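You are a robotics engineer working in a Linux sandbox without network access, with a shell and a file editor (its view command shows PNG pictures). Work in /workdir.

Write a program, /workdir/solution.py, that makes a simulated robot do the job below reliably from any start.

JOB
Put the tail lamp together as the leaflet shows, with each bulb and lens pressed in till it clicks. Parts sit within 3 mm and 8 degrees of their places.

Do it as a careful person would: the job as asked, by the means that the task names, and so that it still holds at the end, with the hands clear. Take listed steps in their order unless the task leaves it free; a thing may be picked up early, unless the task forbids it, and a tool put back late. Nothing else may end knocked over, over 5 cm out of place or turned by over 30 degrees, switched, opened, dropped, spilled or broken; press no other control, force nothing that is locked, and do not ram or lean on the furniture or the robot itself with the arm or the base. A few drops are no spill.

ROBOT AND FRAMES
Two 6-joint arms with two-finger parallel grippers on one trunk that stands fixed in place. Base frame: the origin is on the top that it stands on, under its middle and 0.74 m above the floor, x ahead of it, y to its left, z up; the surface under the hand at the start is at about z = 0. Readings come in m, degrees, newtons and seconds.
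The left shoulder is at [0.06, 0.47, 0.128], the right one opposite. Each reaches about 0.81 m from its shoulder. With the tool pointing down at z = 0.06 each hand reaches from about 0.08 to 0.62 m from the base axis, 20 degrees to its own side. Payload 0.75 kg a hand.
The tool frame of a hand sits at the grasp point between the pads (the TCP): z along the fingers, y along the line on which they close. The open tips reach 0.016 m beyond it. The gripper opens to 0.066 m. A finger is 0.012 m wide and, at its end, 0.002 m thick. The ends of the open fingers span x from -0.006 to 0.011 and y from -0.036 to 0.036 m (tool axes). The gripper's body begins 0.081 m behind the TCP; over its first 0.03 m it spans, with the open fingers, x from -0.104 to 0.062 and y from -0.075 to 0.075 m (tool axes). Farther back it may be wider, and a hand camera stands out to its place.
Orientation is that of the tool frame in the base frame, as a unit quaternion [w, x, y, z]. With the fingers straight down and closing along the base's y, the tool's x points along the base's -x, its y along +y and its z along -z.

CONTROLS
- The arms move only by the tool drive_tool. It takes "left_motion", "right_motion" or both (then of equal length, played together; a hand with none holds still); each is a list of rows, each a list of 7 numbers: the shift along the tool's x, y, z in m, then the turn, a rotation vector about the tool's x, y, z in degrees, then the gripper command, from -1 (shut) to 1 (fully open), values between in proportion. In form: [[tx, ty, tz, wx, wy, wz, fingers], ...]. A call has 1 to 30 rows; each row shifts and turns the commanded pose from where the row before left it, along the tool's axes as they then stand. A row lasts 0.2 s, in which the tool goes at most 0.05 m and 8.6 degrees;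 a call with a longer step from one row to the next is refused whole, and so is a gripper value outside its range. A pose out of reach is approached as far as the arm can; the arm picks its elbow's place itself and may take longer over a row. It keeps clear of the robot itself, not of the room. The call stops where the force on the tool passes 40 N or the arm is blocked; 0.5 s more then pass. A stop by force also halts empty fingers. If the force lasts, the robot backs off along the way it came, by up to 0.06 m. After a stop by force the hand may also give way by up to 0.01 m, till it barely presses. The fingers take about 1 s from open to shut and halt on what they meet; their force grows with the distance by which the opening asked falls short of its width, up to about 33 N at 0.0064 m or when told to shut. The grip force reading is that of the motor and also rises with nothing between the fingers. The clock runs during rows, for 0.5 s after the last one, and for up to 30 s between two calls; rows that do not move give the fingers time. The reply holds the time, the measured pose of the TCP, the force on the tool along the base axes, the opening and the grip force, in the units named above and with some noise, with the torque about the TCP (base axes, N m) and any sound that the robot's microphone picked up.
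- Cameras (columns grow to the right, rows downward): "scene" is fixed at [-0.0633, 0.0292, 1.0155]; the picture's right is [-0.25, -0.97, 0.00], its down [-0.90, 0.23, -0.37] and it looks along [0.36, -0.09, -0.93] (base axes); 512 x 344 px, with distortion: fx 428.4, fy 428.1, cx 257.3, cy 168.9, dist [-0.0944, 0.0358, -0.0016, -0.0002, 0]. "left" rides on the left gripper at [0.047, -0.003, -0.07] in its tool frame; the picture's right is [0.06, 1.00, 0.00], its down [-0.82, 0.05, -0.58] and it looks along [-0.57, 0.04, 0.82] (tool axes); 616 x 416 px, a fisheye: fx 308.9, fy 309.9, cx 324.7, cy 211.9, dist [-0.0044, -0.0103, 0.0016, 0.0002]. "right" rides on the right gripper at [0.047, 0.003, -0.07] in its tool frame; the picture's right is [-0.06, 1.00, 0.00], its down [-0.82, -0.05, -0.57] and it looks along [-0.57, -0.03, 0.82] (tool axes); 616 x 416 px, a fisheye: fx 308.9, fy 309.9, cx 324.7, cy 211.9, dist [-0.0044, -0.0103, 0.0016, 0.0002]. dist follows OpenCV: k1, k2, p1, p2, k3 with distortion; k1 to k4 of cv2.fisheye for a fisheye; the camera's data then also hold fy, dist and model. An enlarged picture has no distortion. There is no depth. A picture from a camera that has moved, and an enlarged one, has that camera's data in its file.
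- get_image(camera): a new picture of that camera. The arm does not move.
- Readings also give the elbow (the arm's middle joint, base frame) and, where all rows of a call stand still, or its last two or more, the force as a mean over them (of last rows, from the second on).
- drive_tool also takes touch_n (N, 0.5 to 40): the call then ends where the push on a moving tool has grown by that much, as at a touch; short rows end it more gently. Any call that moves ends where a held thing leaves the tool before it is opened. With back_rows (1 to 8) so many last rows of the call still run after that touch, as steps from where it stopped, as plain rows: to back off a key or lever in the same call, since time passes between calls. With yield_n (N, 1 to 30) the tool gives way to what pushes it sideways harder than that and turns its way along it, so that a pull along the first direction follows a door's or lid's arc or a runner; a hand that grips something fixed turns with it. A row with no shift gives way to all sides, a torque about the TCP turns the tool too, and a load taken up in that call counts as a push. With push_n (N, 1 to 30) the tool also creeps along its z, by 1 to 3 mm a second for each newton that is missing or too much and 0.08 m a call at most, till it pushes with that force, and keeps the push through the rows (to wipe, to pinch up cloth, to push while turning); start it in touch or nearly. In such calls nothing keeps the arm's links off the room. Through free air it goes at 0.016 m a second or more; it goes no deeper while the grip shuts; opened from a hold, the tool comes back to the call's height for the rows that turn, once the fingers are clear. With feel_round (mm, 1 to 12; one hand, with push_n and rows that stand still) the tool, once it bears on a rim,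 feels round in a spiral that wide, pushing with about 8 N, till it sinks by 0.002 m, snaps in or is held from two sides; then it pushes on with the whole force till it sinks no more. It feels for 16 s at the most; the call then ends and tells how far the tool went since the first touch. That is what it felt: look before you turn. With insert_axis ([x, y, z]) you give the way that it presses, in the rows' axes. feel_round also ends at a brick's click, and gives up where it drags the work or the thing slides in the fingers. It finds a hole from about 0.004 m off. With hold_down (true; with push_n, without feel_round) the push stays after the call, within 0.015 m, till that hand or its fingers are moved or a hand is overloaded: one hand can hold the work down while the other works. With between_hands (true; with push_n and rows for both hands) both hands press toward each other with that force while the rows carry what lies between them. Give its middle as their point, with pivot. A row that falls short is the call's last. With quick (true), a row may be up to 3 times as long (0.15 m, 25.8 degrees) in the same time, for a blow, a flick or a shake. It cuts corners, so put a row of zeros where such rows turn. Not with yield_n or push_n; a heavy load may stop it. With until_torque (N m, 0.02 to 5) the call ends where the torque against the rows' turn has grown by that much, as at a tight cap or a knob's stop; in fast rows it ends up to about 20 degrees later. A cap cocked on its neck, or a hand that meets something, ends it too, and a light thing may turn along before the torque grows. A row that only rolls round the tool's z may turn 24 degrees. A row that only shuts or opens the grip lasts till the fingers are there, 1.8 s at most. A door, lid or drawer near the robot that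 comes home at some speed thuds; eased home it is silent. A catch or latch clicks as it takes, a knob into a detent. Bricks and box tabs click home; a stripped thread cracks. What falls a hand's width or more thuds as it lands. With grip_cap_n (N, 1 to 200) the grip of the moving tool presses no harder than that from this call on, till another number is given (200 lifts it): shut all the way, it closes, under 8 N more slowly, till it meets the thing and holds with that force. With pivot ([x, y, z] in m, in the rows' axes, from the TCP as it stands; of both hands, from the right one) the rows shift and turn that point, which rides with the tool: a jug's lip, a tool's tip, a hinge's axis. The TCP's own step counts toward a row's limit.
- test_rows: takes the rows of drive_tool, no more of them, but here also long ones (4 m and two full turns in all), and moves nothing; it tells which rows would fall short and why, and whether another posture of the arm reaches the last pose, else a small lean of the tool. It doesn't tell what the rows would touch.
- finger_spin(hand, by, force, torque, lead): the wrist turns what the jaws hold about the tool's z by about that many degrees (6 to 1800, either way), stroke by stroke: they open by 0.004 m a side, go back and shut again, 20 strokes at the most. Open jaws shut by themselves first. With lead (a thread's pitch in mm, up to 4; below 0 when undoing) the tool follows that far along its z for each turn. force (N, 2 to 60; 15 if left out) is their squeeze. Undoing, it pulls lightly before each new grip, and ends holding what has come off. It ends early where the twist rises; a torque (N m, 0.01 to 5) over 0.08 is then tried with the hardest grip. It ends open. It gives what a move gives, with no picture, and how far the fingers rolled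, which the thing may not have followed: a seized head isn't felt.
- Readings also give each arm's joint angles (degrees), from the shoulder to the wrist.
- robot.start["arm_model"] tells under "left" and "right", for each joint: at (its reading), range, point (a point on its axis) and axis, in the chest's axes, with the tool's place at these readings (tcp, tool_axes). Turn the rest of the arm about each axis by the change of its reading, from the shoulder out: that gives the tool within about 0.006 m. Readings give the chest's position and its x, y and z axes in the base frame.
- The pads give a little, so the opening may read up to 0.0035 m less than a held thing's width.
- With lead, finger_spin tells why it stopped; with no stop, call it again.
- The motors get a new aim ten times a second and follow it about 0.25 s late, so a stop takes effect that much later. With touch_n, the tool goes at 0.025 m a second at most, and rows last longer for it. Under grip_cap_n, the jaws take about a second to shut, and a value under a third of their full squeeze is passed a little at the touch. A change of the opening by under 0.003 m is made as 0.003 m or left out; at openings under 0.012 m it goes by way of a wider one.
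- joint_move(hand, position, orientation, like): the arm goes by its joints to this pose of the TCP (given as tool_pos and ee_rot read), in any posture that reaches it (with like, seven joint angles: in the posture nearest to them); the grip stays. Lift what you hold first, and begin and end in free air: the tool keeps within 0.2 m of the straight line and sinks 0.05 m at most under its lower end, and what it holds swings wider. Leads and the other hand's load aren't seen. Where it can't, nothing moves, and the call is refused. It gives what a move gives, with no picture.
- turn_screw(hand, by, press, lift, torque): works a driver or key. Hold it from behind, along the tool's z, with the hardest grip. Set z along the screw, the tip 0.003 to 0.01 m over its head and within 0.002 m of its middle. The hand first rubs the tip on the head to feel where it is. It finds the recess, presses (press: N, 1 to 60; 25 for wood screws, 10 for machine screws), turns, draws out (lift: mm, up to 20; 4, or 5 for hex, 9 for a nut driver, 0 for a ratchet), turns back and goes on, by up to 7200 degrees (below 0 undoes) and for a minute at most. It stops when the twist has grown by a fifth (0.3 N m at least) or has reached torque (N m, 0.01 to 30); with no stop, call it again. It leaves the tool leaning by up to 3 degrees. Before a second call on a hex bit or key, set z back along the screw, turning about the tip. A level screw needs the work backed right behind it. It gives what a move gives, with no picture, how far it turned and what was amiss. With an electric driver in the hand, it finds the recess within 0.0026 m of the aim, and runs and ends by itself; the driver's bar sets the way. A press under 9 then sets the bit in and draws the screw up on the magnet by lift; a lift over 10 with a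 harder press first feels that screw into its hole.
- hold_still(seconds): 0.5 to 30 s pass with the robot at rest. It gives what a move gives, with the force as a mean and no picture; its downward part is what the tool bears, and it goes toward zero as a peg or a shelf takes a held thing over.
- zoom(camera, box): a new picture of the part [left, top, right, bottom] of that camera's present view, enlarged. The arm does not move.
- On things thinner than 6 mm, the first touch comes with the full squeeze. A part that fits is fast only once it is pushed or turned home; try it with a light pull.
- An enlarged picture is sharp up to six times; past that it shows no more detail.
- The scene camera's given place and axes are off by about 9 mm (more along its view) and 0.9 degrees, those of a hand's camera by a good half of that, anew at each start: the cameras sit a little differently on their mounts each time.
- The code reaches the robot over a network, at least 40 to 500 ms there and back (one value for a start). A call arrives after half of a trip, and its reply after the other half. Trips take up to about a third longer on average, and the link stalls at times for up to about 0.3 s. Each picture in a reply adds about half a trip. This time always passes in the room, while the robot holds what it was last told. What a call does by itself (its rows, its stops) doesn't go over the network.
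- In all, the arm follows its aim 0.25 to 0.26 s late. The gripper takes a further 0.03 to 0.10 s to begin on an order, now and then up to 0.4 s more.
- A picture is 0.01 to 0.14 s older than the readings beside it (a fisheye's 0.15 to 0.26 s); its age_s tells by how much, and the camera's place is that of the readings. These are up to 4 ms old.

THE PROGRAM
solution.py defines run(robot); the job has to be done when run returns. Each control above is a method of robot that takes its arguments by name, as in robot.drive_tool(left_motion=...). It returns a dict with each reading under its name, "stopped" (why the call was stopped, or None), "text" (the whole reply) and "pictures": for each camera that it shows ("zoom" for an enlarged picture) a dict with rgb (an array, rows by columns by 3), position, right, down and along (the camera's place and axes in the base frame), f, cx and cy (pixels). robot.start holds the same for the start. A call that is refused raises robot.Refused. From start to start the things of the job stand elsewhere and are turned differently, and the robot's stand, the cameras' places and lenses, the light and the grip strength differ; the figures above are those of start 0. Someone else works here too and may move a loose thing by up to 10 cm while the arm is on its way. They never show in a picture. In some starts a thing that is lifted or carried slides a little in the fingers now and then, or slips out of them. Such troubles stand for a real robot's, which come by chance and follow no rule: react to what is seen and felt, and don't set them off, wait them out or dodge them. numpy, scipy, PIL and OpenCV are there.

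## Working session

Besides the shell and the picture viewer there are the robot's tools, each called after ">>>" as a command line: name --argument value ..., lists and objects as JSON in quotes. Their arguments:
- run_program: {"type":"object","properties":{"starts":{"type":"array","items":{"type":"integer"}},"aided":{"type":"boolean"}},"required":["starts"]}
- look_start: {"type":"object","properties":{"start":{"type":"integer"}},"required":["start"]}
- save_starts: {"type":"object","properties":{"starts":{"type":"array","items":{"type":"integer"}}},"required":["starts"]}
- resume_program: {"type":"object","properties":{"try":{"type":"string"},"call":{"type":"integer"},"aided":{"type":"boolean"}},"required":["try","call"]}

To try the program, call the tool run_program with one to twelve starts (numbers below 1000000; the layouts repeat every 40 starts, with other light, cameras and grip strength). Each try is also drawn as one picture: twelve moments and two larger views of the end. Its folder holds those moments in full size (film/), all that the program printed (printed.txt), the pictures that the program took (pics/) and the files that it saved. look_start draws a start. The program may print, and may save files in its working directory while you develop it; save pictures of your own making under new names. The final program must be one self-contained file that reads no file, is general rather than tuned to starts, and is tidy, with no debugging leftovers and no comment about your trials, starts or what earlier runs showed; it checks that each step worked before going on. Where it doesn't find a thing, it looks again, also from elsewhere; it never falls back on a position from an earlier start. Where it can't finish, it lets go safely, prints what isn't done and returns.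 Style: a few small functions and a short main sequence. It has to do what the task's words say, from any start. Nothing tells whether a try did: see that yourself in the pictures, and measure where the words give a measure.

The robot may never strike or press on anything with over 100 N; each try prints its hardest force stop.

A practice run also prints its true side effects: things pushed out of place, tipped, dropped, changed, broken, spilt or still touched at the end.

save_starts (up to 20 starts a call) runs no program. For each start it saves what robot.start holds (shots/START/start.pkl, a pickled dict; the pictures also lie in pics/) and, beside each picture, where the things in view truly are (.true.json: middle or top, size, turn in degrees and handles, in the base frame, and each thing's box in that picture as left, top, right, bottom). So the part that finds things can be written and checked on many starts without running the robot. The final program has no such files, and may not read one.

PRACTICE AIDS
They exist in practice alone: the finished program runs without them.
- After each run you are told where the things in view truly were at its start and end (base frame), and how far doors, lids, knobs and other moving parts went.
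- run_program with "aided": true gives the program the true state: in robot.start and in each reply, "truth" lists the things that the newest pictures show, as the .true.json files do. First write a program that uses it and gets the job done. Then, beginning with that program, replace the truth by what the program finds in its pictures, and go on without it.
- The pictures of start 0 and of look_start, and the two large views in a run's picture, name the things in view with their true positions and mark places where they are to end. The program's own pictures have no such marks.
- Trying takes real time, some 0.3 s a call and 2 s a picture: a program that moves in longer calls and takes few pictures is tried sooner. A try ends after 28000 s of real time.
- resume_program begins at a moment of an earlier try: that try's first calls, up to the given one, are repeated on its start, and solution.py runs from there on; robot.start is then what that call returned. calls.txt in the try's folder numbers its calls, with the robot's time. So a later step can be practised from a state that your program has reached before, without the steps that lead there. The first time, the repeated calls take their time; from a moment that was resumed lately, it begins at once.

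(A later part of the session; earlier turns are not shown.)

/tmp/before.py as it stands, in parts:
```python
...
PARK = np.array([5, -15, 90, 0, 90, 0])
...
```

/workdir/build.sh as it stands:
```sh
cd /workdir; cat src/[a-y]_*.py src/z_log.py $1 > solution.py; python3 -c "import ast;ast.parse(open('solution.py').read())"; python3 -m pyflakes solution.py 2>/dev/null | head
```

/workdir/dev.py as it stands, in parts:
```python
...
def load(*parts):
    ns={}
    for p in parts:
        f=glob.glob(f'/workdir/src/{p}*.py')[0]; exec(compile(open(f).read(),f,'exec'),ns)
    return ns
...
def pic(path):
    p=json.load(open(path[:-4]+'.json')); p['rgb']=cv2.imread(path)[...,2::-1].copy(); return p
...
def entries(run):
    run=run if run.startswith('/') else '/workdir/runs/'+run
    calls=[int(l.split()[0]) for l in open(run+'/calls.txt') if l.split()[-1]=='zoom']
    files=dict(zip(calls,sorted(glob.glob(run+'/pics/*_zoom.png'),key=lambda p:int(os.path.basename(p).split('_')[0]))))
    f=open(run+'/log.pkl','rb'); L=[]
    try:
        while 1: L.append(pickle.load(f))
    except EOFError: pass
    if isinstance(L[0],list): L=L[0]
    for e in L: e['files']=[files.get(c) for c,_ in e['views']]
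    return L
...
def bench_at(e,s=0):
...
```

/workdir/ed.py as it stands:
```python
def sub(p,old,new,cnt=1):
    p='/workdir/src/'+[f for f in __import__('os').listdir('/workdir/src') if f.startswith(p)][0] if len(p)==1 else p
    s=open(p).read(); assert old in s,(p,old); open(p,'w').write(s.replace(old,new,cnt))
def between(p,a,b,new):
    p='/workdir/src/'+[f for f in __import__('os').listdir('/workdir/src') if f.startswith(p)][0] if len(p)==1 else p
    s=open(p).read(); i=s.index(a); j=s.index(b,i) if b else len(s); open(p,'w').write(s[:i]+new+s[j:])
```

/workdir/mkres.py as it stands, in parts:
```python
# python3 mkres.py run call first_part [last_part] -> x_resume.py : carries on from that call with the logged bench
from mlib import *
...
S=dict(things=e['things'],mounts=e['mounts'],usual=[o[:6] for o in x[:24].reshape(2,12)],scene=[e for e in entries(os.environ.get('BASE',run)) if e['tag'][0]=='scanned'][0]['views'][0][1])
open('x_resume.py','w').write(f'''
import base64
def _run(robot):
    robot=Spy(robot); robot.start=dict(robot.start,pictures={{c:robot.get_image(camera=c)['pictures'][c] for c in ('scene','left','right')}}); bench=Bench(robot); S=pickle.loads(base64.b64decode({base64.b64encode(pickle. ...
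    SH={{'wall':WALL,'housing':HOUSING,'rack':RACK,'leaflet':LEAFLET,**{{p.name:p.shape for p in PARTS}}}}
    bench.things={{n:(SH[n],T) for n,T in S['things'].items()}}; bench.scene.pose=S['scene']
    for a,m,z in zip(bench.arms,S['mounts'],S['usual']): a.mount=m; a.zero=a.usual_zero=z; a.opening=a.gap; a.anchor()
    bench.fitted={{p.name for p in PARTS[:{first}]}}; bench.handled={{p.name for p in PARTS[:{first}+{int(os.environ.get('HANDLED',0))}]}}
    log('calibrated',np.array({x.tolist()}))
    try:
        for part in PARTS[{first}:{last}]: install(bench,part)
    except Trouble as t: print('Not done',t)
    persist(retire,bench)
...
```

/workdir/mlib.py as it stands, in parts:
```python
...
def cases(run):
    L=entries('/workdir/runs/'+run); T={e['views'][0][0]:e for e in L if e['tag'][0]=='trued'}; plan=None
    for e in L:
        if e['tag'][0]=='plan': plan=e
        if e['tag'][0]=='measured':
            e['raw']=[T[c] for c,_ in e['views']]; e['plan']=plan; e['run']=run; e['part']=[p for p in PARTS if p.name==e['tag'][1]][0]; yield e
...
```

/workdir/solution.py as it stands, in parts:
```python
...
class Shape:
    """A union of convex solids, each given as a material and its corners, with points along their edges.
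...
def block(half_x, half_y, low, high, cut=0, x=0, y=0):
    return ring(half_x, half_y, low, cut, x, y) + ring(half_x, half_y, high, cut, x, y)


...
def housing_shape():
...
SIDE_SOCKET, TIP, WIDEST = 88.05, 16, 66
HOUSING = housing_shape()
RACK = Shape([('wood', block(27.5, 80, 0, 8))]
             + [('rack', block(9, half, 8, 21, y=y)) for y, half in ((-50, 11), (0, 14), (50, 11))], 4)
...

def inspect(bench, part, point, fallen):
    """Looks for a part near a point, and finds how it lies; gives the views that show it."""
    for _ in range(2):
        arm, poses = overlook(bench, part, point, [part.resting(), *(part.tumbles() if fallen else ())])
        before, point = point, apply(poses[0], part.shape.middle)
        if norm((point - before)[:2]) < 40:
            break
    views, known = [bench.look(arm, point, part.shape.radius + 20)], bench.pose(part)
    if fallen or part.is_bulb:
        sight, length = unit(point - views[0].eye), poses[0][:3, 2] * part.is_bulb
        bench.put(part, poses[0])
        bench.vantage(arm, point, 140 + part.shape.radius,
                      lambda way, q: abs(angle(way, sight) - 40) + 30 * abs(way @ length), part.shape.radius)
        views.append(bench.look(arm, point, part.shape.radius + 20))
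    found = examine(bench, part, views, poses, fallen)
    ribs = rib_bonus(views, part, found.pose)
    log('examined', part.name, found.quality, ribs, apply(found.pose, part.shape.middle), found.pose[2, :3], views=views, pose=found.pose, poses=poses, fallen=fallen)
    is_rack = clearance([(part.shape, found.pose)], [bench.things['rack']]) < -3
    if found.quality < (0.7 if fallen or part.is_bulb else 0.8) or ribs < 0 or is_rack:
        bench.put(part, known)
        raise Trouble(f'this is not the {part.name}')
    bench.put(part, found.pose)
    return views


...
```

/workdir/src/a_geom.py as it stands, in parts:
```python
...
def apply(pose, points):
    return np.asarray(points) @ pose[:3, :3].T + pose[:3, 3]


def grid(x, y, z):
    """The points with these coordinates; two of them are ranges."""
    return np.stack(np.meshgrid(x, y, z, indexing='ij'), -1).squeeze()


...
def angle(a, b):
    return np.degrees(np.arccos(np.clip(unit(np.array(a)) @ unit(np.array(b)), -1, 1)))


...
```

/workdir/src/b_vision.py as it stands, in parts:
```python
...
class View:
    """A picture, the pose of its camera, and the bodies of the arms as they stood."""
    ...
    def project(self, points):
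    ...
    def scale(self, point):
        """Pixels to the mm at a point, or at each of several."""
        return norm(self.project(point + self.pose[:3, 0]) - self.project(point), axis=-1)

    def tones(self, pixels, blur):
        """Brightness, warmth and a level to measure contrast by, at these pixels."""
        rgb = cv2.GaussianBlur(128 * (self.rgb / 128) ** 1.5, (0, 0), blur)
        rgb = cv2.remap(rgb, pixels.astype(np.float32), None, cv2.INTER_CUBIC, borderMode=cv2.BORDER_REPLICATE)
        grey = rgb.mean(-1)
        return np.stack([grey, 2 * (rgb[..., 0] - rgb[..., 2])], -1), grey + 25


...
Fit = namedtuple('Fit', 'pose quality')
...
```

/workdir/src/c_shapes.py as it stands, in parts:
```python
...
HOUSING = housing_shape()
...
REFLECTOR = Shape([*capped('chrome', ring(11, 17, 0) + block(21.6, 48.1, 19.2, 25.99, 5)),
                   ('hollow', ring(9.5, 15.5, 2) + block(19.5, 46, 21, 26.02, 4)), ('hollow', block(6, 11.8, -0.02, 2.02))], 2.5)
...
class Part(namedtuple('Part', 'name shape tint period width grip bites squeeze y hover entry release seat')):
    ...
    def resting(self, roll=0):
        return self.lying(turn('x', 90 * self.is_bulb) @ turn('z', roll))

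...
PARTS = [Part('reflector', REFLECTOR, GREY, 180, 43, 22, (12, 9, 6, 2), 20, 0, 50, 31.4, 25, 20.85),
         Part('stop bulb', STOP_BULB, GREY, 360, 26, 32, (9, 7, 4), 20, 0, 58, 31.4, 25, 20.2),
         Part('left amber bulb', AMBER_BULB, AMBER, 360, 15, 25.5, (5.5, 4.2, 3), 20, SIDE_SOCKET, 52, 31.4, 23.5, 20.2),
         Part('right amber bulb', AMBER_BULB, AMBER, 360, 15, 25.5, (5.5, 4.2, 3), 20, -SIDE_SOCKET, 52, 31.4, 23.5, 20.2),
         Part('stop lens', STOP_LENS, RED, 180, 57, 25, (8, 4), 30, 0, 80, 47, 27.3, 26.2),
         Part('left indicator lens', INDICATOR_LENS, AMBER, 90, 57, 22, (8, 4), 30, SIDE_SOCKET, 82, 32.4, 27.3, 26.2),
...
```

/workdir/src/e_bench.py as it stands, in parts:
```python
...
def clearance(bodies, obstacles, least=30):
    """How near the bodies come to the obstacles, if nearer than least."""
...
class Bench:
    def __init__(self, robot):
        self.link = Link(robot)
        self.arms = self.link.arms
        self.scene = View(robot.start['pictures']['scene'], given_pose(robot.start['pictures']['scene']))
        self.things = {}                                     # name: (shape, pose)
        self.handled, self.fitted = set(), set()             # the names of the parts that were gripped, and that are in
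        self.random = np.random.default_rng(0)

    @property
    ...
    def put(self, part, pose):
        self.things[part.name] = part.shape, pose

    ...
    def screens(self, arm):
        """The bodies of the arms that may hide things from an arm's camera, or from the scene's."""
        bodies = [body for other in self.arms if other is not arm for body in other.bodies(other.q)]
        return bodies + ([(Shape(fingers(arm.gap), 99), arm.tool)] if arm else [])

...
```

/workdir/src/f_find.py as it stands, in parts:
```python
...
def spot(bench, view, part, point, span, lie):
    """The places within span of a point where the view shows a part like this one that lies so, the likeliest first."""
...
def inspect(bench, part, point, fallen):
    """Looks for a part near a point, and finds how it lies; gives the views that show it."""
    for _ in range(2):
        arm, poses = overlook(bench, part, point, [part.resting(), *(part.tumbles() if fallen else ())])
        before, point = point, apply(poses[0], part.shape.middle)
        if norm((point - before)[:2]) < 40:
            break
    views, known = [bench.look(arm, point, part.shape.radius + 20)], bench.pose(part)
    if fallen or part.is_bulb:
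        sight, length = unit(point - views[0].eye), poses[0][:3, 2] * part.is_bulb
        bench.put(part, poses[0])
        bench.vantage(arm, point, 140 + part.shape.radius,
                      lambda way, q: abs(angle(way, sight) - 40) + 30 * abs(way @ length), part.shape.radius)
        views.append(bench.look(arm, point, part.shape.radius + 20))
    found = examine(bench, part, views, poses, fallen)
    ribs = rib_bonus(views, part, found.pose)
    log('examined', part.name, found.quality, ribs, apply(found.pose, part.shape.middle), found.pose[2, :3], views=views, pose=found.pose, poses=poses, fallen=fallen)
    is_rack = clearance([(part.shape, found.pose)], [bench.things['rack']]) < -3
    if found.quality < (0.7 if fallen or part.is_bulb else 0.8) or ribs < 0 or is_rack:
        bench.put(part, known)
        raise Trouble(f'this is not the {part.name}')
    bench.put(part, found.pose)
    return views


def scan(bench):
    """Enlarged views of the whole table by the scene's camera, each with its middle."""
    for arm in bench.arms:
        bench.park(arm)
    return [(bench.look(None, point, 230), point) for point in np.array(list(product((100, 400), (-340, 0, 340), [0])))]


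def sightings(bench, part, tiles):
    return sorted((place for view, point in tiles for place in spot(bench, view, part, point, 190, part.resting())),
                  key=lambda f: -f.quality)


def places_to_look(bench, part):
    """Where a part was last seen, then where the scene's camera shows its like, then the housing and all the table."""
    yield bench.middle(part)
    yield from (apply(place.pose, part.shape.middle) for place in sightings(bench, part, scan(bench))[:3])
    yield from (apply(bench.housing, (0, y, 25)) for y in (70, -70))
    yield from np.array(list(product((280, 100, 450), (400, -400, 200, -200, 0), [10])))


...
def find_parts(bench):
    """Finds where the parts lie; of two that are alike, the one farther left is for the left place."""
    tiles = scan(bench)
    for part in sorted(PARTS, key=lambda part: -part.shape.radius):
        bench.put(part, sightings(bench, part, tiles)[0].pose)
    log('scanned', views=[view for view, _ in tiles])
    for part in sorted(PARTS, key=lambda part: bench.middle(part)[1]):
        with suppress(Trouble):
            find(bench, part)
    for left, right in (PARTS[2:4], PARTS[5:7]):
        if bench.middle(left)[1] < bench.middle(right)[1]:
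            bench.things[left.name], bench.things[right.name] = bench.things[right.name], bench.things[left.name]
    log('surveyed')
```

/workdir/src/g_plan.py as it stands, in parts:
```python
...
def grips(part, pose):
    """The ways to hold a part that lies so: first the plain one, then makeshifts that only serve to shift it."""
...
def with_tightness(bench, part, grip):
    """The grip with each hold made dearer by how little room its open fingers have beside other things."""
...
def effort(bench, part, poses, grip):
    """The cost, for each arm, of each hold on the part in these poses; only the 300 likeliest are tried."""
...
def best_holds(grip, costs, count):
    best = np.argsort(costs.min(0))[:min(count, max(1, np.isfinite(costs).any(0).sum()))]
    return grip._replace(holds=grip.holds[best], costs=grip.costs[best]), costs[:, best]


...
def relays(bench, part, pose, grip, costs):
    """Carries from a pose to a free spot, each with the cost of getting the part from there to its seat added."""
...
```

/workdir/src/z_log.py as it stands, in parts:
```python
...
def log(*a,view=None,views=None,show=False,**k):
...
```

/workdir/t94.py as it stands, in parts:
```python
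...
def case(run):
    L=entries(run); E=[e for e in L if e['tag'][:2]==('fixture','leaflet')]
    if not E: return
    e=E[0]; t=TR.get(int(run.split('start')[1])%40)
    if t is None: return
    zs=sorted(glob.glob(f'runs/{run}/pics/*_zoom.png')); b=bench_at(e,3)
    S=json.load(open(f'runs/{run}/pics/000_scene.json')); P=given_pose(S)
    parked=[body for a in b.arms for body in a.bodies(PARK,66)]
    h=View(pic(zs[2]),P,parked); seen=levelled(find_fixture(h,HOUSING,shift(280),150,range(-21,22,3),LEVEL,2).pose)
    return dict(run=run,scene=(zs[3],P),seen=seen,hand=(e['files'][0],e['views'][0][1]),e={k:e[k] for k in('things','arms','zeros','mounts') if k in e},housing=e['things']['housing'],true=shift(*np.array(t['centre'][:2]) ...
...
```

View /workdir/v/a.png

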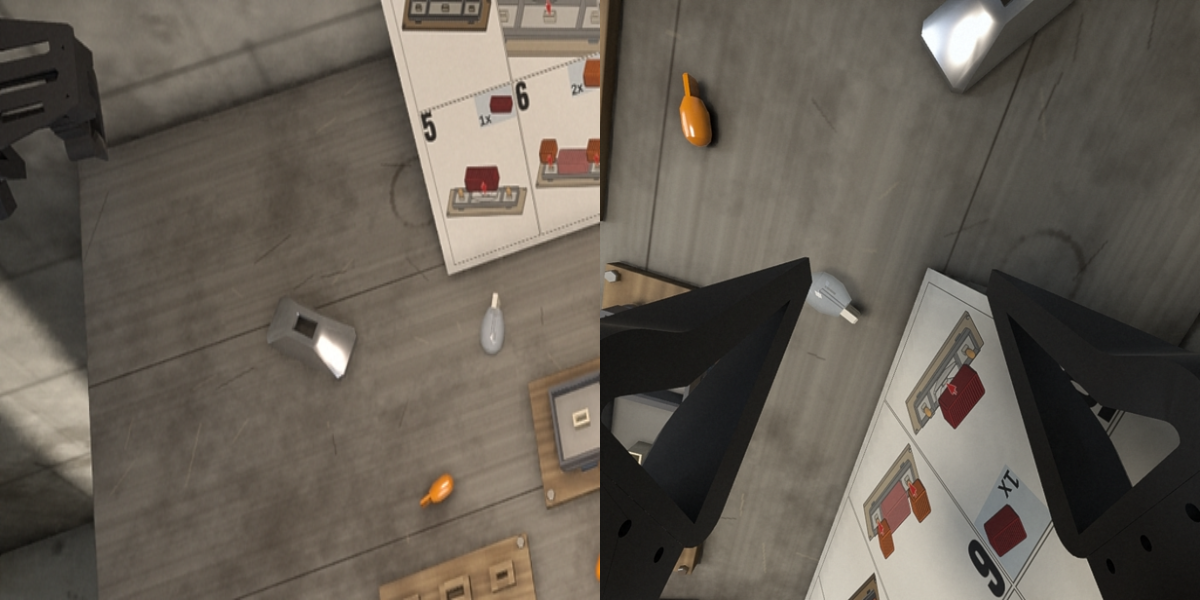

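```bash
cd /workdir; python3 - <<'E'
from ed import *
between('f',"def sightings(bench","def places_to_look",'''def change(view, earlier, point):
    """How much two views by the scene's camera differ round a point."""
    pixels = view.project(point + grid(range(-15, 16, 2), range(-15, 16, 2), 0))
    (now, level), (then, _) = (each.tones(pixels, 2 * view.scale(point)) for each in (view, earlier))
    return (norm(now - then, axis=2) / level).max()


def sightings(bench, part, tiles):
    """Where a scan shows a part's like, the likeliest first; less likely is a place that the first scan showed just so."""
    places = [Fit(pose, quality * np.interp(change(view, earlier, apply(pose, part.shape.middle)), (0.08, 0.2), (0.6, 1)))
              for (view, point), (earlier, _) in zip(tiles, bench.first_scan)
              for pose, quality in spot(bench, view, part, point, 190, part.resting())]
    return sorted(places, key=lambda f: -f.quality)


''')
sub('f',"""    yield from (apply(place.pose, part.shape.middle) for place in sightings(bench, part, scan(bench))[:3])
""","""    points = [apply(place.pose, part.shape.middle) for place in sightings(bench, part, scan(bench))]
    yield from [point for n, point in enumerate(points) if all(norm(point - likelier) > 70 for likelier in points[:n])][:4]
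""")
sub('f',"""    tiles = scan(bench)
    for part in sorted(PARTS, key=lambda part: -part.shape.radius):
        bench.put(part, sightings(bench, part, tiles)[0].pose)
    log('scanned', views=[view for view, _ in tiles])""","""    bench.first_scan = scan(bench)
    for part in sorted(PARTS, key=lambda part: -part.shape.radius):
        bench.put(part, sightings(bench, part, bench.first_scan)[0].pose)
    log('scanned', views=[view for view, _ in bench.first_scan])""")
sub('e',"""        self.random = np.random.default_rng(0)
""","""        self.first_scan, self.random = [], np.random.default_rng(0)
""")
E
cat > t110.py <<'E'
from mlib import *
pts=np.array(list(product((100, 400), (-340, 0, 340), [0])))
def scans(run):
    run='/workdir/runs/'+run; L=entries(run)
    calls=[int(l.split()[0]) for l in open(run+'/calls.txt') if l.split()[-1]=='zoom']
    files=dict(zip(calls,sorted(glob.glob(run+'/pics/*_zoom.png'),key=lambda p:int(os.path.basename(p).split('_')[0]))))
    S=[e for e in L if e['tag'][0]=='scanned'][0]; c0=S['views'][0][0]; s=set(calls)
    for c in [c for c in calls if c>c0+6 and all(c+k in s for k in range(6)) and c-1 not in s][:1]:
        e=[e for e in L if e.get('things') and int(e['line'].split()[0])>c][0]; b=bench_at(e,19)
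        for a in b.arms: a.read=PARK-a.zero
        mk=lambda c:[(View(pic(files[k]),S['views'][0][1],b.screens(None)),p) for k,p in zip(range(c,c+6),pts)]
        b.first_scan=mk(c0); tiles=mk(c); part=[p for p in PARTS if p.name==e['tag'][1]][0]
        print(run[-13:],c,part.name,'next found',[apply(x['pose'],part.shape.middle).round() for x in L if x['tag'][:2]==('examined',part.name) and int(x['line'].split()[0])>c][:1])
        for f in sightings(b,part,tiles)[:6]:
            m=apply(f.pose,part.shape.middle); k=np.argmin(norm(pts-m,axis=1))
            print('   ',round(float(f.quality),2),m.round(),round(float(change(tiles[k][0],b.first_scan[k][0],m)),3))
for r in ['046_start4019']+[os.path.basename(d) for d in sorted(glob.glob('runs/04[056]_*')) if '4019' not in d]: scans(r)
E
timeout 200 python3 t110.py & cat > t111.py <<'E'
from mlib import *
for d in sorted(glob.glob('runs/04[2-6]_*')+glob.glob('runs/03[57]_*')):
    for e in entries(os.path.basename(d)):
        if e['tag'][0] in('examined','in place') and 'housing' in e['things']:
            part=[p for p in PARTS if p.name==e['tag'][1]][0]; H=e['things']['housing']
            if norm(apply(inv(H)@e['pose'],part.shape.middle)[:2]/(90,180))>1: continue
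            c=clearance([(part.shape,e['pose'])],[(HOUSING,H)])
            if e['tag'][0]=='in place':
                NS.setdefault('st',{}).setdefault(part.name,[]).append(c)
            elif c<-1 and e['tag'][2]>0.68: print(d[5:],e['line'][:90],round(c,1))
print({k:(round(min(v),1),round(max(v),1)) for k,v in NS['st'].items()})
E
timeout 200 python3 t111.py > /tmp/t111.txt; wait; cat /tmp/t111.txt | cut -c1-400 | tail -32
```

```text
046_start4019 108 reflector next found [array([136., 193.,  12.])]
    0.64 [356. 332.  13.] 1.378
    0.45 [428. 206.  13.] 0.428
    0.44 [130. 186.  13.] 0.025
    0.44 [130. 182.  13.] 0.025
    0.42 [114. 244.  13.] 0.025
    0.4 [362. 284.  13.] 0.432
040_start2003 62 stop lens next found [array([ 132., -111.,   23.])]
    0.58 [ 136. -114.   23.] 0.035
    0.17 [ 126. -150.   23.] 0.044
    0.13 [274. -16.  23.] 0.021
    0.12 [202. 180.  23.] 0.026
    0.12 [176. 232.  23.] 0.025
    0.12 [248.  64.  23.] 0.026
040_start2014 71 right amber bulb next found [array([401., -11.,   8.])]
    0.85 [403.  -6.   7.] 2.795
    0.39 [ 149. -372.    7.] 0.039
    0.36 [ 461. -354.    7.] 0.044
    0.31 [ 142. -358.    7.] 0.037
    0.2 [246. 348.   7.] 0.053
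    0.2 [227. 344.   7.] 0.03
040_start2016 74 reflector next found [array([221., 245.,  13.])]
    0.44 [200. 232.  13.] 0.017
    0.43 [214. 296.  13.] 0.02
    0.43 [358. 240.  13.] 0.022
    0.41 [210. 300.  13.] 0.019
    0.35 [-12. -20.  13.] 0.031
    0.35 [ -74. -438.   13.] 0.023
040_start2021 71 reflector next found [array([-21., -19.,  12.])]
    0.41 [-24. -22.  13.] 0.057
    0.41 [216. 306.  13.] 0.065
    0.4 [214. 238.  13.] 0.049
    0.4 [290. -90.  13.] 0.055
    0.38 [210. 238.  13.] 0.049
    0.38 [212. 306.  13.] 0.065
040_start2026 85 stop bulb next found [array([325., 242.,  12.])]
    0.47 [ 34. -39.  13.] 0.687
    0.39 [49. 70. 13.] 0.491
    0.37 [243. 200.  13.] 0.034
    0.36 [54. 95. 13.] 0.478
    0.35 [352. 236.  13.] 0.031
    0.35 [178. 200.  13.] 0.045
040_start2031 502 left indicator lens next found [array([  28., -149.,   18.])]
    0.51 [  28. -148.   20.] 0.028
    0.48 [  28. -150.   20.] 0.028
    0.21 [ 230. -176.   20.] 0.961
    0.16 [ 196. -176.   20.] 0.101
    0.15 [136. 122.  20.] 0.045
    0.14 [ 262. -264.   20.] 0.063
040_start2034 63 stop bulb next found [array([ 56., 284.,  14.])]
    0.29 [ 243. -192.   13.] 0.027
    0.28 [-43.  -4.  13.] 0.019
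    0.28 [-0. 52. 13.] 0.03
    0.27 [51. 21. 13.] 0.022
    0.27 [347. 193.  13.] 0.024
    0.24 [-14. 513.  13.] 0.033
045_start3009 76 right amber bulb next found [array([220., 101.,  21.])]
    0.55 [222. 104.   7.] 0.023
    0.55 [221. 103.   7.] 0.024
    0.23 [ 295. -150.    7.] 0.016
    0.21 [ 279. -153.    7.] 0.018
    0.21 [194. 285.   7.] 0.022
    0.19 [187. 162.   7.] 0.029
045_start3028 63 right indicator lens next found [array([115., -10.,  18.])]
    0.5 [118. -10.  20.] 0.016
    0.24 [226. 222.  20.] 0.02
    0.22 [226. 312.  20.] 0.022
    0.21 [226. 268.  20.] 0.021
    0.17 [232. 310.  20.] 0.022
    0.15 [296. 138.  20.] 0.017
046_start4007 76 right amber bulb next found [array([116.,  54.,   8.])]
    0.83 [114.  53.   7.] 2.881
    0.2 [ 286. -151.    7.] 0.045
    0.19 [184. 284.   7.] 0.056
    0.19 [201. 288.   7.] 0.062
    0.18 [187. 163.   7.] 0.053
    0.18 [156. 162.   7.] 0.043
046_start4008 63 stop lens next found [array([ 122., -118.,   23.])]
    0.51 [ 122. -128.   23.] 0.034
    0.19 [ 112. -172.   23.] 0.039
    0.12 [248. 314.  23.] 0.036
    0.11 [124. 176.  23.] 0.027
    0.1 [162. 218.  23.] 0.02
    0.09 [ 420. -476.   23.] 0.033
046_start4020 79 reflector next found [array([223., 247.,  14.])]
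    0.55 [192. 232.  13.] 0.017
    0.53 [324. 226.  13.] 0.024
    0.53 [206. 284.  13.] 0.037
    0.52 [190. 374.  13.] 0.03
    0.52 [264. 190.  13.] 0.021
    0.51 [268. 282.  13.] 0.023
035_start34 86 226s examined right amber bulb 0.68 0 [328.3  34.8   7.5] [ 0.9 -0.5 -0. ] TRUE [321.   -4.4
035_start34 257 734s examined stop bulb 0.87 0 [278.3 -31.6  45.2] [0. 0. 1.] TRUE [273. -30.  46.] 74 -3.8
035_start34 384 1071s examined right amber bulb 0.77 0 [326.7  43.6   6.3] [ 1.  -0.1  0.2] TRUE [321. -4.5
042_start27 118 360s examined reflector 0.68 0 [171.9  28.2  13.4] [-0. -0.  1.] TRUE [165.  30.  33.] -4.5
042_start27 162 503s examined reflector 0.69 0 [171.4  21.2  13.2] [ 0. -0.  1.] TRUE [165.  30.  33.] -4.6
042_start27 299 951s examined reflector 0.69 0 [171.6  25.1  13.2] [-0. -0.  1.] TRUE [165.  30.  33.] -4.6
042_start27 307 984s examined reflector 0.69 0 [171.6  25.   13.1] [-0.  0.  1.] TRUE [165.  30.  33.] -4.5
046_start4019 154 415s examined reflector 0.81 0 [215.8 -24.3  18.4] [ 0.  -0.1 -1. ] -4.6
046_start4019 221 604s examined reflector 0.74 0 [215.9 -23.4  14.6] [ 0.   0.1 -1. ] -4.6
046_start4019 278 778s examined reflector 0.83 0 [213.  -23.6  10.7] [ 0.4 -0.  -0.9] -4.6
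046_start4019 286 807s examined reflector 0.69 0 [212.7 -34.4  13.8] [0.  0.2 1. ] -4.6
046_start4019 330 918s examined reflector 0.87 0 [223.6  93.8   4.4] [-0.3 -0.  -0.9] -4.6
046_start4019 512 1418s examined reflector 0.72 0 [184.7  47.8  11.6] [-0.9  0.1  0.3] -4.5
{'reflector': (np.float64(-0.9), np.float64(-0.3)), 'stop bulb': (np.float64(-3.7), np.float64(-3.0)), 'left amber bulb': (np.float64(-4.6), np.float64(-3.7)), 'right amber bulb': (np.float64(-4.9), np.float64(-3.8)), 'stop lens': (np.float64(-4.0), np.float64(-3.6)), 'left indicator lens': (np.float64(-4.0), np.float64(-2.3)), 'right indicator lens': (np.float64(-4.0), np.float64(-2.3))}
```

```bash
cd /workdir; python3 - <<'E'
from ed import *
sub('c',"HOUSING = housing_shape()\n","HOUSING, HOUSING_BASE = housing_shape(), Shape([('wall', block(32, 119.1, 0, 20))], 20)\n")
sub('f',"def inspect(bench",'''def is_sunk(bench, part, pose):
    """Whether a part in this pose would be sunk in the rack or under the housing's floor."""
    return clearance([(part.shape, pose)], [bench.things['rack'], (HOUSING_BASE, bench.housing)]) < -3


def inspect(bench''')
sub('f',"""    is_rack = clearance([(part.shape, found.pose)], [bench.things['rack']]) < -3
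""","")
sub('f',"or ribs < 0 or is_rack:","or ribs < 0 or is_sunk(bench, part, found.pose):")
between('f',"def sightings(bench","def places_to_look",'''def sightings(bench, part, tiles):
    """Where a scan shows a part's like, the likeliest first; less likely is a fixture, or what the first scan showed just so."""
    places = []
    for (view, point), (earlier, _) in zip(tiles, bench.first_scan):
        for pose, quality in spot(bench, view, part, point, 190, part.resting()):
            novelty = np.interp(change(view, earlier, apply(pose, part.shape.middle)), (0.1, 0.3), (0.6, 1))
            places.append(Fit(pose, quality * novelty * (1 if part.is_bulb or not is_sunk(bench, part, pose) else 0.7)))
    return sorted(places, key=lambda f: -f.quality)


''')
s=open('mkres.py').read()
s=s.replace("open('x_resume.py'","""SC=[e for e in entries(os.environ.get('BASE',run)) if e['tag'][0]=='scanned'][0]
S['first']=[dict(pic(f),rgb=cv2.imencode('.jpg',pic(f)['rgb'],[1,92])[1].tobytes()) for f in SC['files']]
open('x_resume.py'""",1).replace("bench.scene.pose=S['scene']","bench.scene.pose=S['scene']; bench.first_scan=[(View(dict(p,rgb=cv2.imdecode(np.frombuffer(p['rgb'],'u1'),1)),S['scene']),0) for p in S['first']]")
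open('mkres.py','w').write(s)
E
HANDLED=1 python3 mkres.py 046_start4019 99 0 1; sh build.sh x_resume.py; ls -la solution.py; (timeout 280 python3 t110.py > /tmp/t110.txt 2>&1 &)
```

```text
-rw-r--r-- 1 agent agent 401392 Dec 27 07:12 solution.py
```

>>> resume_program --try "046_start4019" --call 96 --aided true

```text
start 4019: the program ran to its end; ended at 647 s after 134 calls; force stops 0; side effects: none; picture: runs/047_start4019/film.png
truly, at the start (base frame, m): lamp reflector middle [0.422, 0.256, 0.013], turned 164.0 degrees; stop bulb middle [0.32, 0.147, 0.013], turned -11.0 degrees; amber bulb middle [0.113, 0.066, 0.008], turned -34.0 degrees; amber bulb middle [0.207, 0.232, 0.008], turned 107.0 degrees; stop lens middle [0.272, -0.349, 0.023], turned -149.0 degrees; indicator lens middle [0.138, -0.234, 0.02], turned -128.0 degrees; indicator lens middle [0.26, -0.242, 0.02], turned 17.0 degrees; leaflet middle [0.474, -0.02, 0.133], turned -90.0 degrees
truly, at the end (base frame, m): lamp reflector middle [0.366, 0.348, 0.013], turned -124.0 degrees; stop bulb middle [0.32, 0.147, 0.013], turned -11.0 degrees; amber bulb middle [0.113, 0.066, 0.008], turned -34.0 degrees; amber bulb middle [0.207, 0.232, 0.008], turned 107.0 degrees; stop lens middle [0.272, -0.349, 0.023], turned -149.0 degrees; indicator lens middle [0.138, -0.234, 0.02], turned -128.0 degrees; indicator lens middle [0.26, -0.242, 0.02], turned 17.0 degrees
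Not done could not put the reflector in
```

```bash
cd /workdir; grep -v -E "trued|knocked|calibrated" runs/047_start4019/log.txt | cut -c1-200 | head -70; grep -A3 "reflector next" /tmp/t110.txt
```

```text
9 265s spot reflector 1 [(0.46, 168), (0.46, 92)]
11 266s spot reflector 10 [(0.56, 168), (0.51, 69), (0.51, 169), (0.49, 161), (0.49, 150)]
13 276s spot reflector 10 [(0.68, 96), (0.68, 95), (0.64, 95), (0.63, 141), (0.63, 167)]
17 288s examined reflector 0.68 0 [220.2  -2.1  57.2] [ 0.  -0.1 -1. ] TRUE [366. 348.  13.] -124.0 180 [0.0, 0.026]
27 304s spot reflector 1 [(0.57, 20), (0.4, 134)]
28 304s examined reflector 0.49 0 [369.  338.2  12.2] [0. 0. 1.] TRUE [366. 348.  13.] -124.0 180 [0.0, 0.026]
30 306s spot reflector 10 [(0.79, 21), (0.59, 26), (0.56, 22), (0.55, 18), (0.54, 33)]
33 317s examined reflector 0.86 0 [373.4 343.5  11.8] [-0.  0. -1.] TRUE [366. 348.  13.] -124.0 180 [0.0, 0.026]
33 317s TROUBLE reflector found no way to take hold of the reflector
36 331s spot reflector 1 [(0.59, 3), (0.41, 101)]
37 331s examined reflector 0.51 0 [371.5 340.2  12.6] [0. 0. 1.] TRUE [366. 348.  13.] -124.0 180 [0.0, 0.026]
39 334s spot reflector 10 [(0.81, 1), (0.58, 10), (0.55, 5), (0.54, 27), (0.51, 30)]
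42 347s examined reflector 0.82 0 [373.5 343.3  11.8] [-0.  0. -1.] TRUE [366. 348.  13.] -124.0 180 [0.0, 0.026]
42 347s TROUBLE reflector found no way to take hold of the reflector
45 362s spot reflector 1 [(0.59, 3), (0.44, 100)]
46 362s examined reflector 0.47 0 [370.7 342.1  12.8] [-0.  0.  1.] TRUE [366. 348.  13.] -124.0 180 [0.0, 0.026]
48 365s spot reflector 10 [(0.78, 1), (0.54, 100), (0.5, 9), (0.5, 23), (0.49, 6)]
51 375s examined reflector 0.85 0 [373.3 344.9  11. ] [-0.  0. -1.] TRUE [366. 348.  13.] -124.0 180 [0.0, 0.026]
51 375s TROUBLE reflector found no way to take hold of the reflector
54 389s spot reflector 1 [(0.55, 3), (0.4, 104)]
55 389s examined reflector 0.46 0 [368.7 341.6  13.4] [-0. -0.  1.] TRUE [366. 348.  13.] -124.0 180 [0.0, 0.026]
57 392s spot reflector 10 [(0.76, 0), (0.55, 9), (0.52, 2), (0.5, 24), (0.5, 12)]
60 404s examined reflector 0.81 0 [372.5 344.6  10.8] [-0. -0. -1.] TRUE [366. 348.  13.] -124.0 180 [0.0, 0.026]
60 404s TROUBLE reflector found no way to take hold of the reflector
63 420s spot reflector 1 [(0.54, 4), (0.39, 100)]
64 420s examined reflector 0.47 0 [371.  342.   12.2] [-0.  0.  1.] TRUE [366. 348.  13.] -124.0 180 [0.0, 0.026]
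66 423s spot reflector 10 [(0.76, 1), (0.53, 102), (0.52, 11), (0.51, 10), (0.51, 26)]
69 434s examined reflector 0.86 0 [373.7 344.7  11. ] [-0. -0. -1.] TRUE [366. 348.  13.] -124.0 180 [0.0, 0.026]
69 434s TROUBLE reflector found no way to take hold of the reflector
72 447s spot reflector 1 [(0.54, 3), (0.39, 139)]
73 447s examined reflector 0.5 0 [370.5 344.   12.7] [-0.  0.  1.] TRUE [366. 348.  13.] -124.0 180 [0.0, 0.026]
75 449s spot reflector 10 [(0.78, 1), (0.58, 11), (0.53, 3), (0.51, 13), (0.51, 24)]
78 459s examined reflector 0.86 0 [372.8 344.7  11.2] [-0. -0. -1.] TRUE [366. 348.  13.] -124.0 180 [0.0, 0.026]
78 459s TROUBLE reflector found no way to take hold of the reflector
81 473s spot reflector 1 [(0.55, 5), (0.42, 102)]
82 473s examined reflector 0.48 0 [370.3 342.4  13.2] [-0.  0.  1.] TRUE [366. 348.  13.] -124.0 180 [0.0, 0.026]
84 476s spot reflector 10 [(0.76, 1), (0.55, 10), (0.53, 12), (0.52, 26), (0.49, 3)]
87 486s examined reflector 0.78 0 [373.3 344.5  11.1] [-0.1 -0.  -1. ] TRUE [366. 348.  13.] -124.0 180 [0.0, 0.026]
87 486s TROUBLE reflector found no way to take hold of the reflector
90 501s spot reflector 1 [(0.54, 3), (0.42, 132)]
91 501s examined reflector 0.52 0 [373.8 341.8  11. ] [ 0. -0.  1.] TRUE [366. 348.  13.] -124.0 180 [0.0, 0.026]
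93 504s spot reflector 10 [(0.74, 0), (0.54, 10), (0.54, 3), (0.53, 12), (0.52, 132)]
96 517s examined reflector 0.87 0 [372.8 345.1  10.8] [ 0. -0. -1.] TRUE [366. 348.  13.] -124.0 180 [0.0, 0.026]
96 517s TROUBLE reflector found no way to take hold of the reflector
99 530s spot reflector 1 [(0.62, 3), (0.33, 157)]
100 530s examined reflector 0.54 0 [375.9 346.6  13.2] [ 0. -0.  1.] TRUE [366. 348.  13.] -124.0 180 [0.0, 0.026]
102 533s spot reflector 10 [(0.85, 4), (0.67, 23), (0.59, 10), (0.59, 9), (0.57, 5)]
105 544s examined reflector 0.87 0 [373.7 342.4  13. ] [ 0. -0. -1.] TRUE [366. 348.  13.] -124.0 180 [0.0, 0.026]
105 544s TROUBLE reflector found no way to take hold of the reflector
108 560s spot reflector 1 [(0.67, 4), (0.33, 156)]
109 560s examined reflector 0.56 0 [377.6 345.2  12.7] [ 0. -0.  1.] TRUE [366. 348.  13.] -124.0 180 [0.0, 0.026]
111 562s spot reflector 10 [(0.86, 0), (0.63, 7), (0.61, 22), (0.6, 6), (0.58, 8)]
114 572s examined reflector 0.87 0 [374.2 343.   13.1] [ 0.  0. -1.] TRUE [366. 348.  13.] -124.0 180 [0.0, 0.026]
114 572s TROUBLE reflector found no way to take hold of the reflector
117 588s spot reflector 1 [(0.65, 3), (0.33, 160)]
118 588s examined reflector 0.54 0 [377.6 345.6  12.4] [0. 0. 1.] TRUE [366. 348.  13.] -124.0 180 [0.0, 0.026]
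120 590s spot reflector 10 [(0.85, 1), (0.61, 5), (0.59, 7), (0.58, 4), (0.57, 31)]
123 600s examined reflector 0.84 0 [374.3 342.6  13.1] [ 0.  0. -1.] TRUE [366. 348.  13.] -124.0 180 [0.0, 0.026]
123 600s TROUBLE reflector found no way to take hold of the reflector
126 617s spot reflector 1 [(0.64, 2), (0.37, 43)]
127 617s examined reflector 0.52 0 [374.4 347.8  12.8] [-0.  0.  1.] TRUE [366. 348.  13.] -124.0 180 [0.0, 0.026]
129 619s spot reflector 10 [(0.87, 0), (0.63, 6), (0.59, 22), (0.59, 10), (0.58, 32)]
132 631s examined reflector 0.86 0 [373.9 343.   12.3] [ 0.  0. -1.] TRUE [366. 348.  13.] -124.0 180 [0.0, 0.026]
132 631s TROUBLE reflector found no way to take hold of the reflector
046_start4019 108 reflector next found [array([136., 193.,  12.])]
    0.64 [356. 332.  13.] 1.378
    0.45 [428. 206.  13.] 0.428
    0.4 [362. 284.  13.] 0.432
--
040_start2016 74 reflector next found [array([221., 245.,  13.])]
    0.43 [358. 240.  13.] 0.022
    0.35 [-12. -20.  13.] 0.031
    0.35 [ -74. -438.   13.] 0.023
--
040_start2021 71 reflector next found [array([-21., -19.,  12.])]
    0.41 [-24. -22.  13.] 0.057
    0.35 [-90. 380.  13.] 0.051
    0.33 [ -4. 392.  13.] 0.081
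--
046_start4020 79 reflector next found [array([223., 247.,  14.])]
    0.53 [324. 226.  13.] 0.024
    0.52 [190. 374.  13.] 0.03
    0.42 [-14.   6.  13.] 0.034
```

```bash
cd /workdir; cat > t112.py <<'E'
from mlib import *
f=open('runs/047_start4019/log.pkl','rb'); L=[]
try:
    while 1: L.append(pickle.load(f))
except EOFError: pass
E=[e for e in L if e['tag'][0]=='examined' and e['tag'][2]>0.75]
for e in (E[0],E[-1]):
    b=bench_at(e,19); part=PARTS[0]; pose=e['pose']; b.put(part,pose); print(pose.round(2), 'low',apply(pose,REFLECTOR.corners)[:,2].min())
    for g in grips(part,pose):
        g=with_tightness(b,part,g); c=g.costs+effort(b,part,pose,g); print(len(g.holds),np.isfinite(c).sum(1),c.min(1))
        if np.isfinite(c).any():
            gg,cc=best_holds(g,c,200)
            print('  leans',sorted({round(angle((pose@h)[:3,2],(0,0,-1))) for h in gg.holds}))
            t=time.time(); print('  ',sorted((round(x.cost,1),x.goal[2,:3].round(1).tolist()) for x in relays(b,part,pose,gg,cc))[:3],time.time()-t)
E
python3 t112.py; grep -l "75 if part\|upside" t*.py | head
```

```text
[[  0.83  -0.56  -0.   373.46]
 [ -0.56  -0.83  -0.   343.46]
 [ -0.     0.    -1.    24.82]
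 [  0.     0.     0.     1.  ]] low -1.361339617527701
1 [0 0] [inf inf]
1 [0 0] [inf inf]
[[  0.83  -0.56  -0.   373.91]
 [ -0.56  -0.83  -0.   343.06]
 [  0.     0.    -1.    25.3 ]
 [  0.     0.     0.     1.  ]] low -0.8710235439702458
3 [2 0] [11.39   inf]
  leans [0]
   [] 3.161994457244873
43 [42  0] [13.39   inf]
  leans [0]
   [] 3.3540079593658447
```

```bash
cd /workdir && ls && wc -l src/* && cat t112.py
```

```text
a.txt
b.txt
ba.py
build.sh
cal2.pkl
desc.pkl
dev.py
devlib.py
ed.py
exp.py
exp2.py
exp3.py
exp4.py
exp_land.py
exp_reach.py
final.py
fix.pkl
hmodel.py
land.pkl
layouts.py
lg.sh
lint.py
lw.sh
mkres.py
mlib.py
moves.pkl
old
parts.pkl
pics
replay.py
rp.py
runs
sheet.py
shots
sm.py
solution.py
src
start0
t10.py
t100.py
t101.py
t102.py
t103.py
t104.py
t105.py
t106.py
t107.py
t108.py
t11.py
t110.py
t111.py
t112.py
t12.py
t13.py
t14.py
t15.py
t16.py
t17.py
t18.py
t19.py
t20.py
t21.py
t22.py
t23.py
t24.py
t25.py
t26.py
t27.py
t28.py
t29.py
t30.py
t31.py
t32.py
t33.py
t34.py
t35.py
t36.py
t37.py
t38.py
t39.py
t40.py
t41.py
t42.py
t43.py
t44.py
t45.py
t46.py
t47.py
t48.py
t49.py
t50.py
t51.py
t52.py
t53.py
t54.py
t55.py
t56.py
t57.py
t58.py
t59.py
t60.py
t61.py
t62.py
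t63.py
t64.py
t65.py
t66.py
t67.py
t68.py
t69.py
t70.py
t71.py
t72.py
t73.py
t74.py
t75.py
t76.py
t77.py
t78.py
t79.py
t8.py
t80.py
t81.py
t82.py
t83.py
t84.py
t85.py
t86.py
t87.py
t88.py
t89.py
t9.py
t90.py
t91.py
t92.py
t93.py
t94.py
t95.py
t96.py
t97.py
t98.py
t99.py
tr.pkl
v
vis.py
x_resume.py
   75 src/a_geom.py
  245 src/b_vision.py
  125 src/c_shapes.py
  186 src/d_arm.py
  128 src/e_bench.py
  280 src/f_find.py
  171 src/g_plan.py
  301 src/h_work.py
   42 src/z_log.py
 1553 total
from mlib import *
f=open('runs/047_start4019/log.pkl','rb'); L=[]
try:
    while 1: L.append(pickle.load(f))
except EOFError: pass
E=[e for e in L if e['tag'][0]=='examined' and e['tag'][2]>0.75]
for e in (E[0],E[-1]):
    b=bench_at(e,19); part=PARTS[0]; pose=e['pose']; b.put(part,pose); print(pose.round(2), 'low',apply(pose,REFLECTOR.corners)[:,2].min())
    for g in grips(part,pose):
        g=with_tightness(b,part,g); c=g.costs+effort(b,part,pose,g); print(len(g.holds),np.isfinite(c).sum(1),c.min(1))
        if np.isfinite(c).any():
            gg,cc=best_holds(g,c,200)
            print('  leans',sorted({round(angle((pose@h)[:3,2],(0,0,-1))) for h in gg.holds}))
            t=time.time(); print('  ',sorted((round(x.cost,1),x.goal[2,:3].round(1).tolist()) for x in relays(b,part,pose,gg,cc))[:3],time.time()-t)
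```

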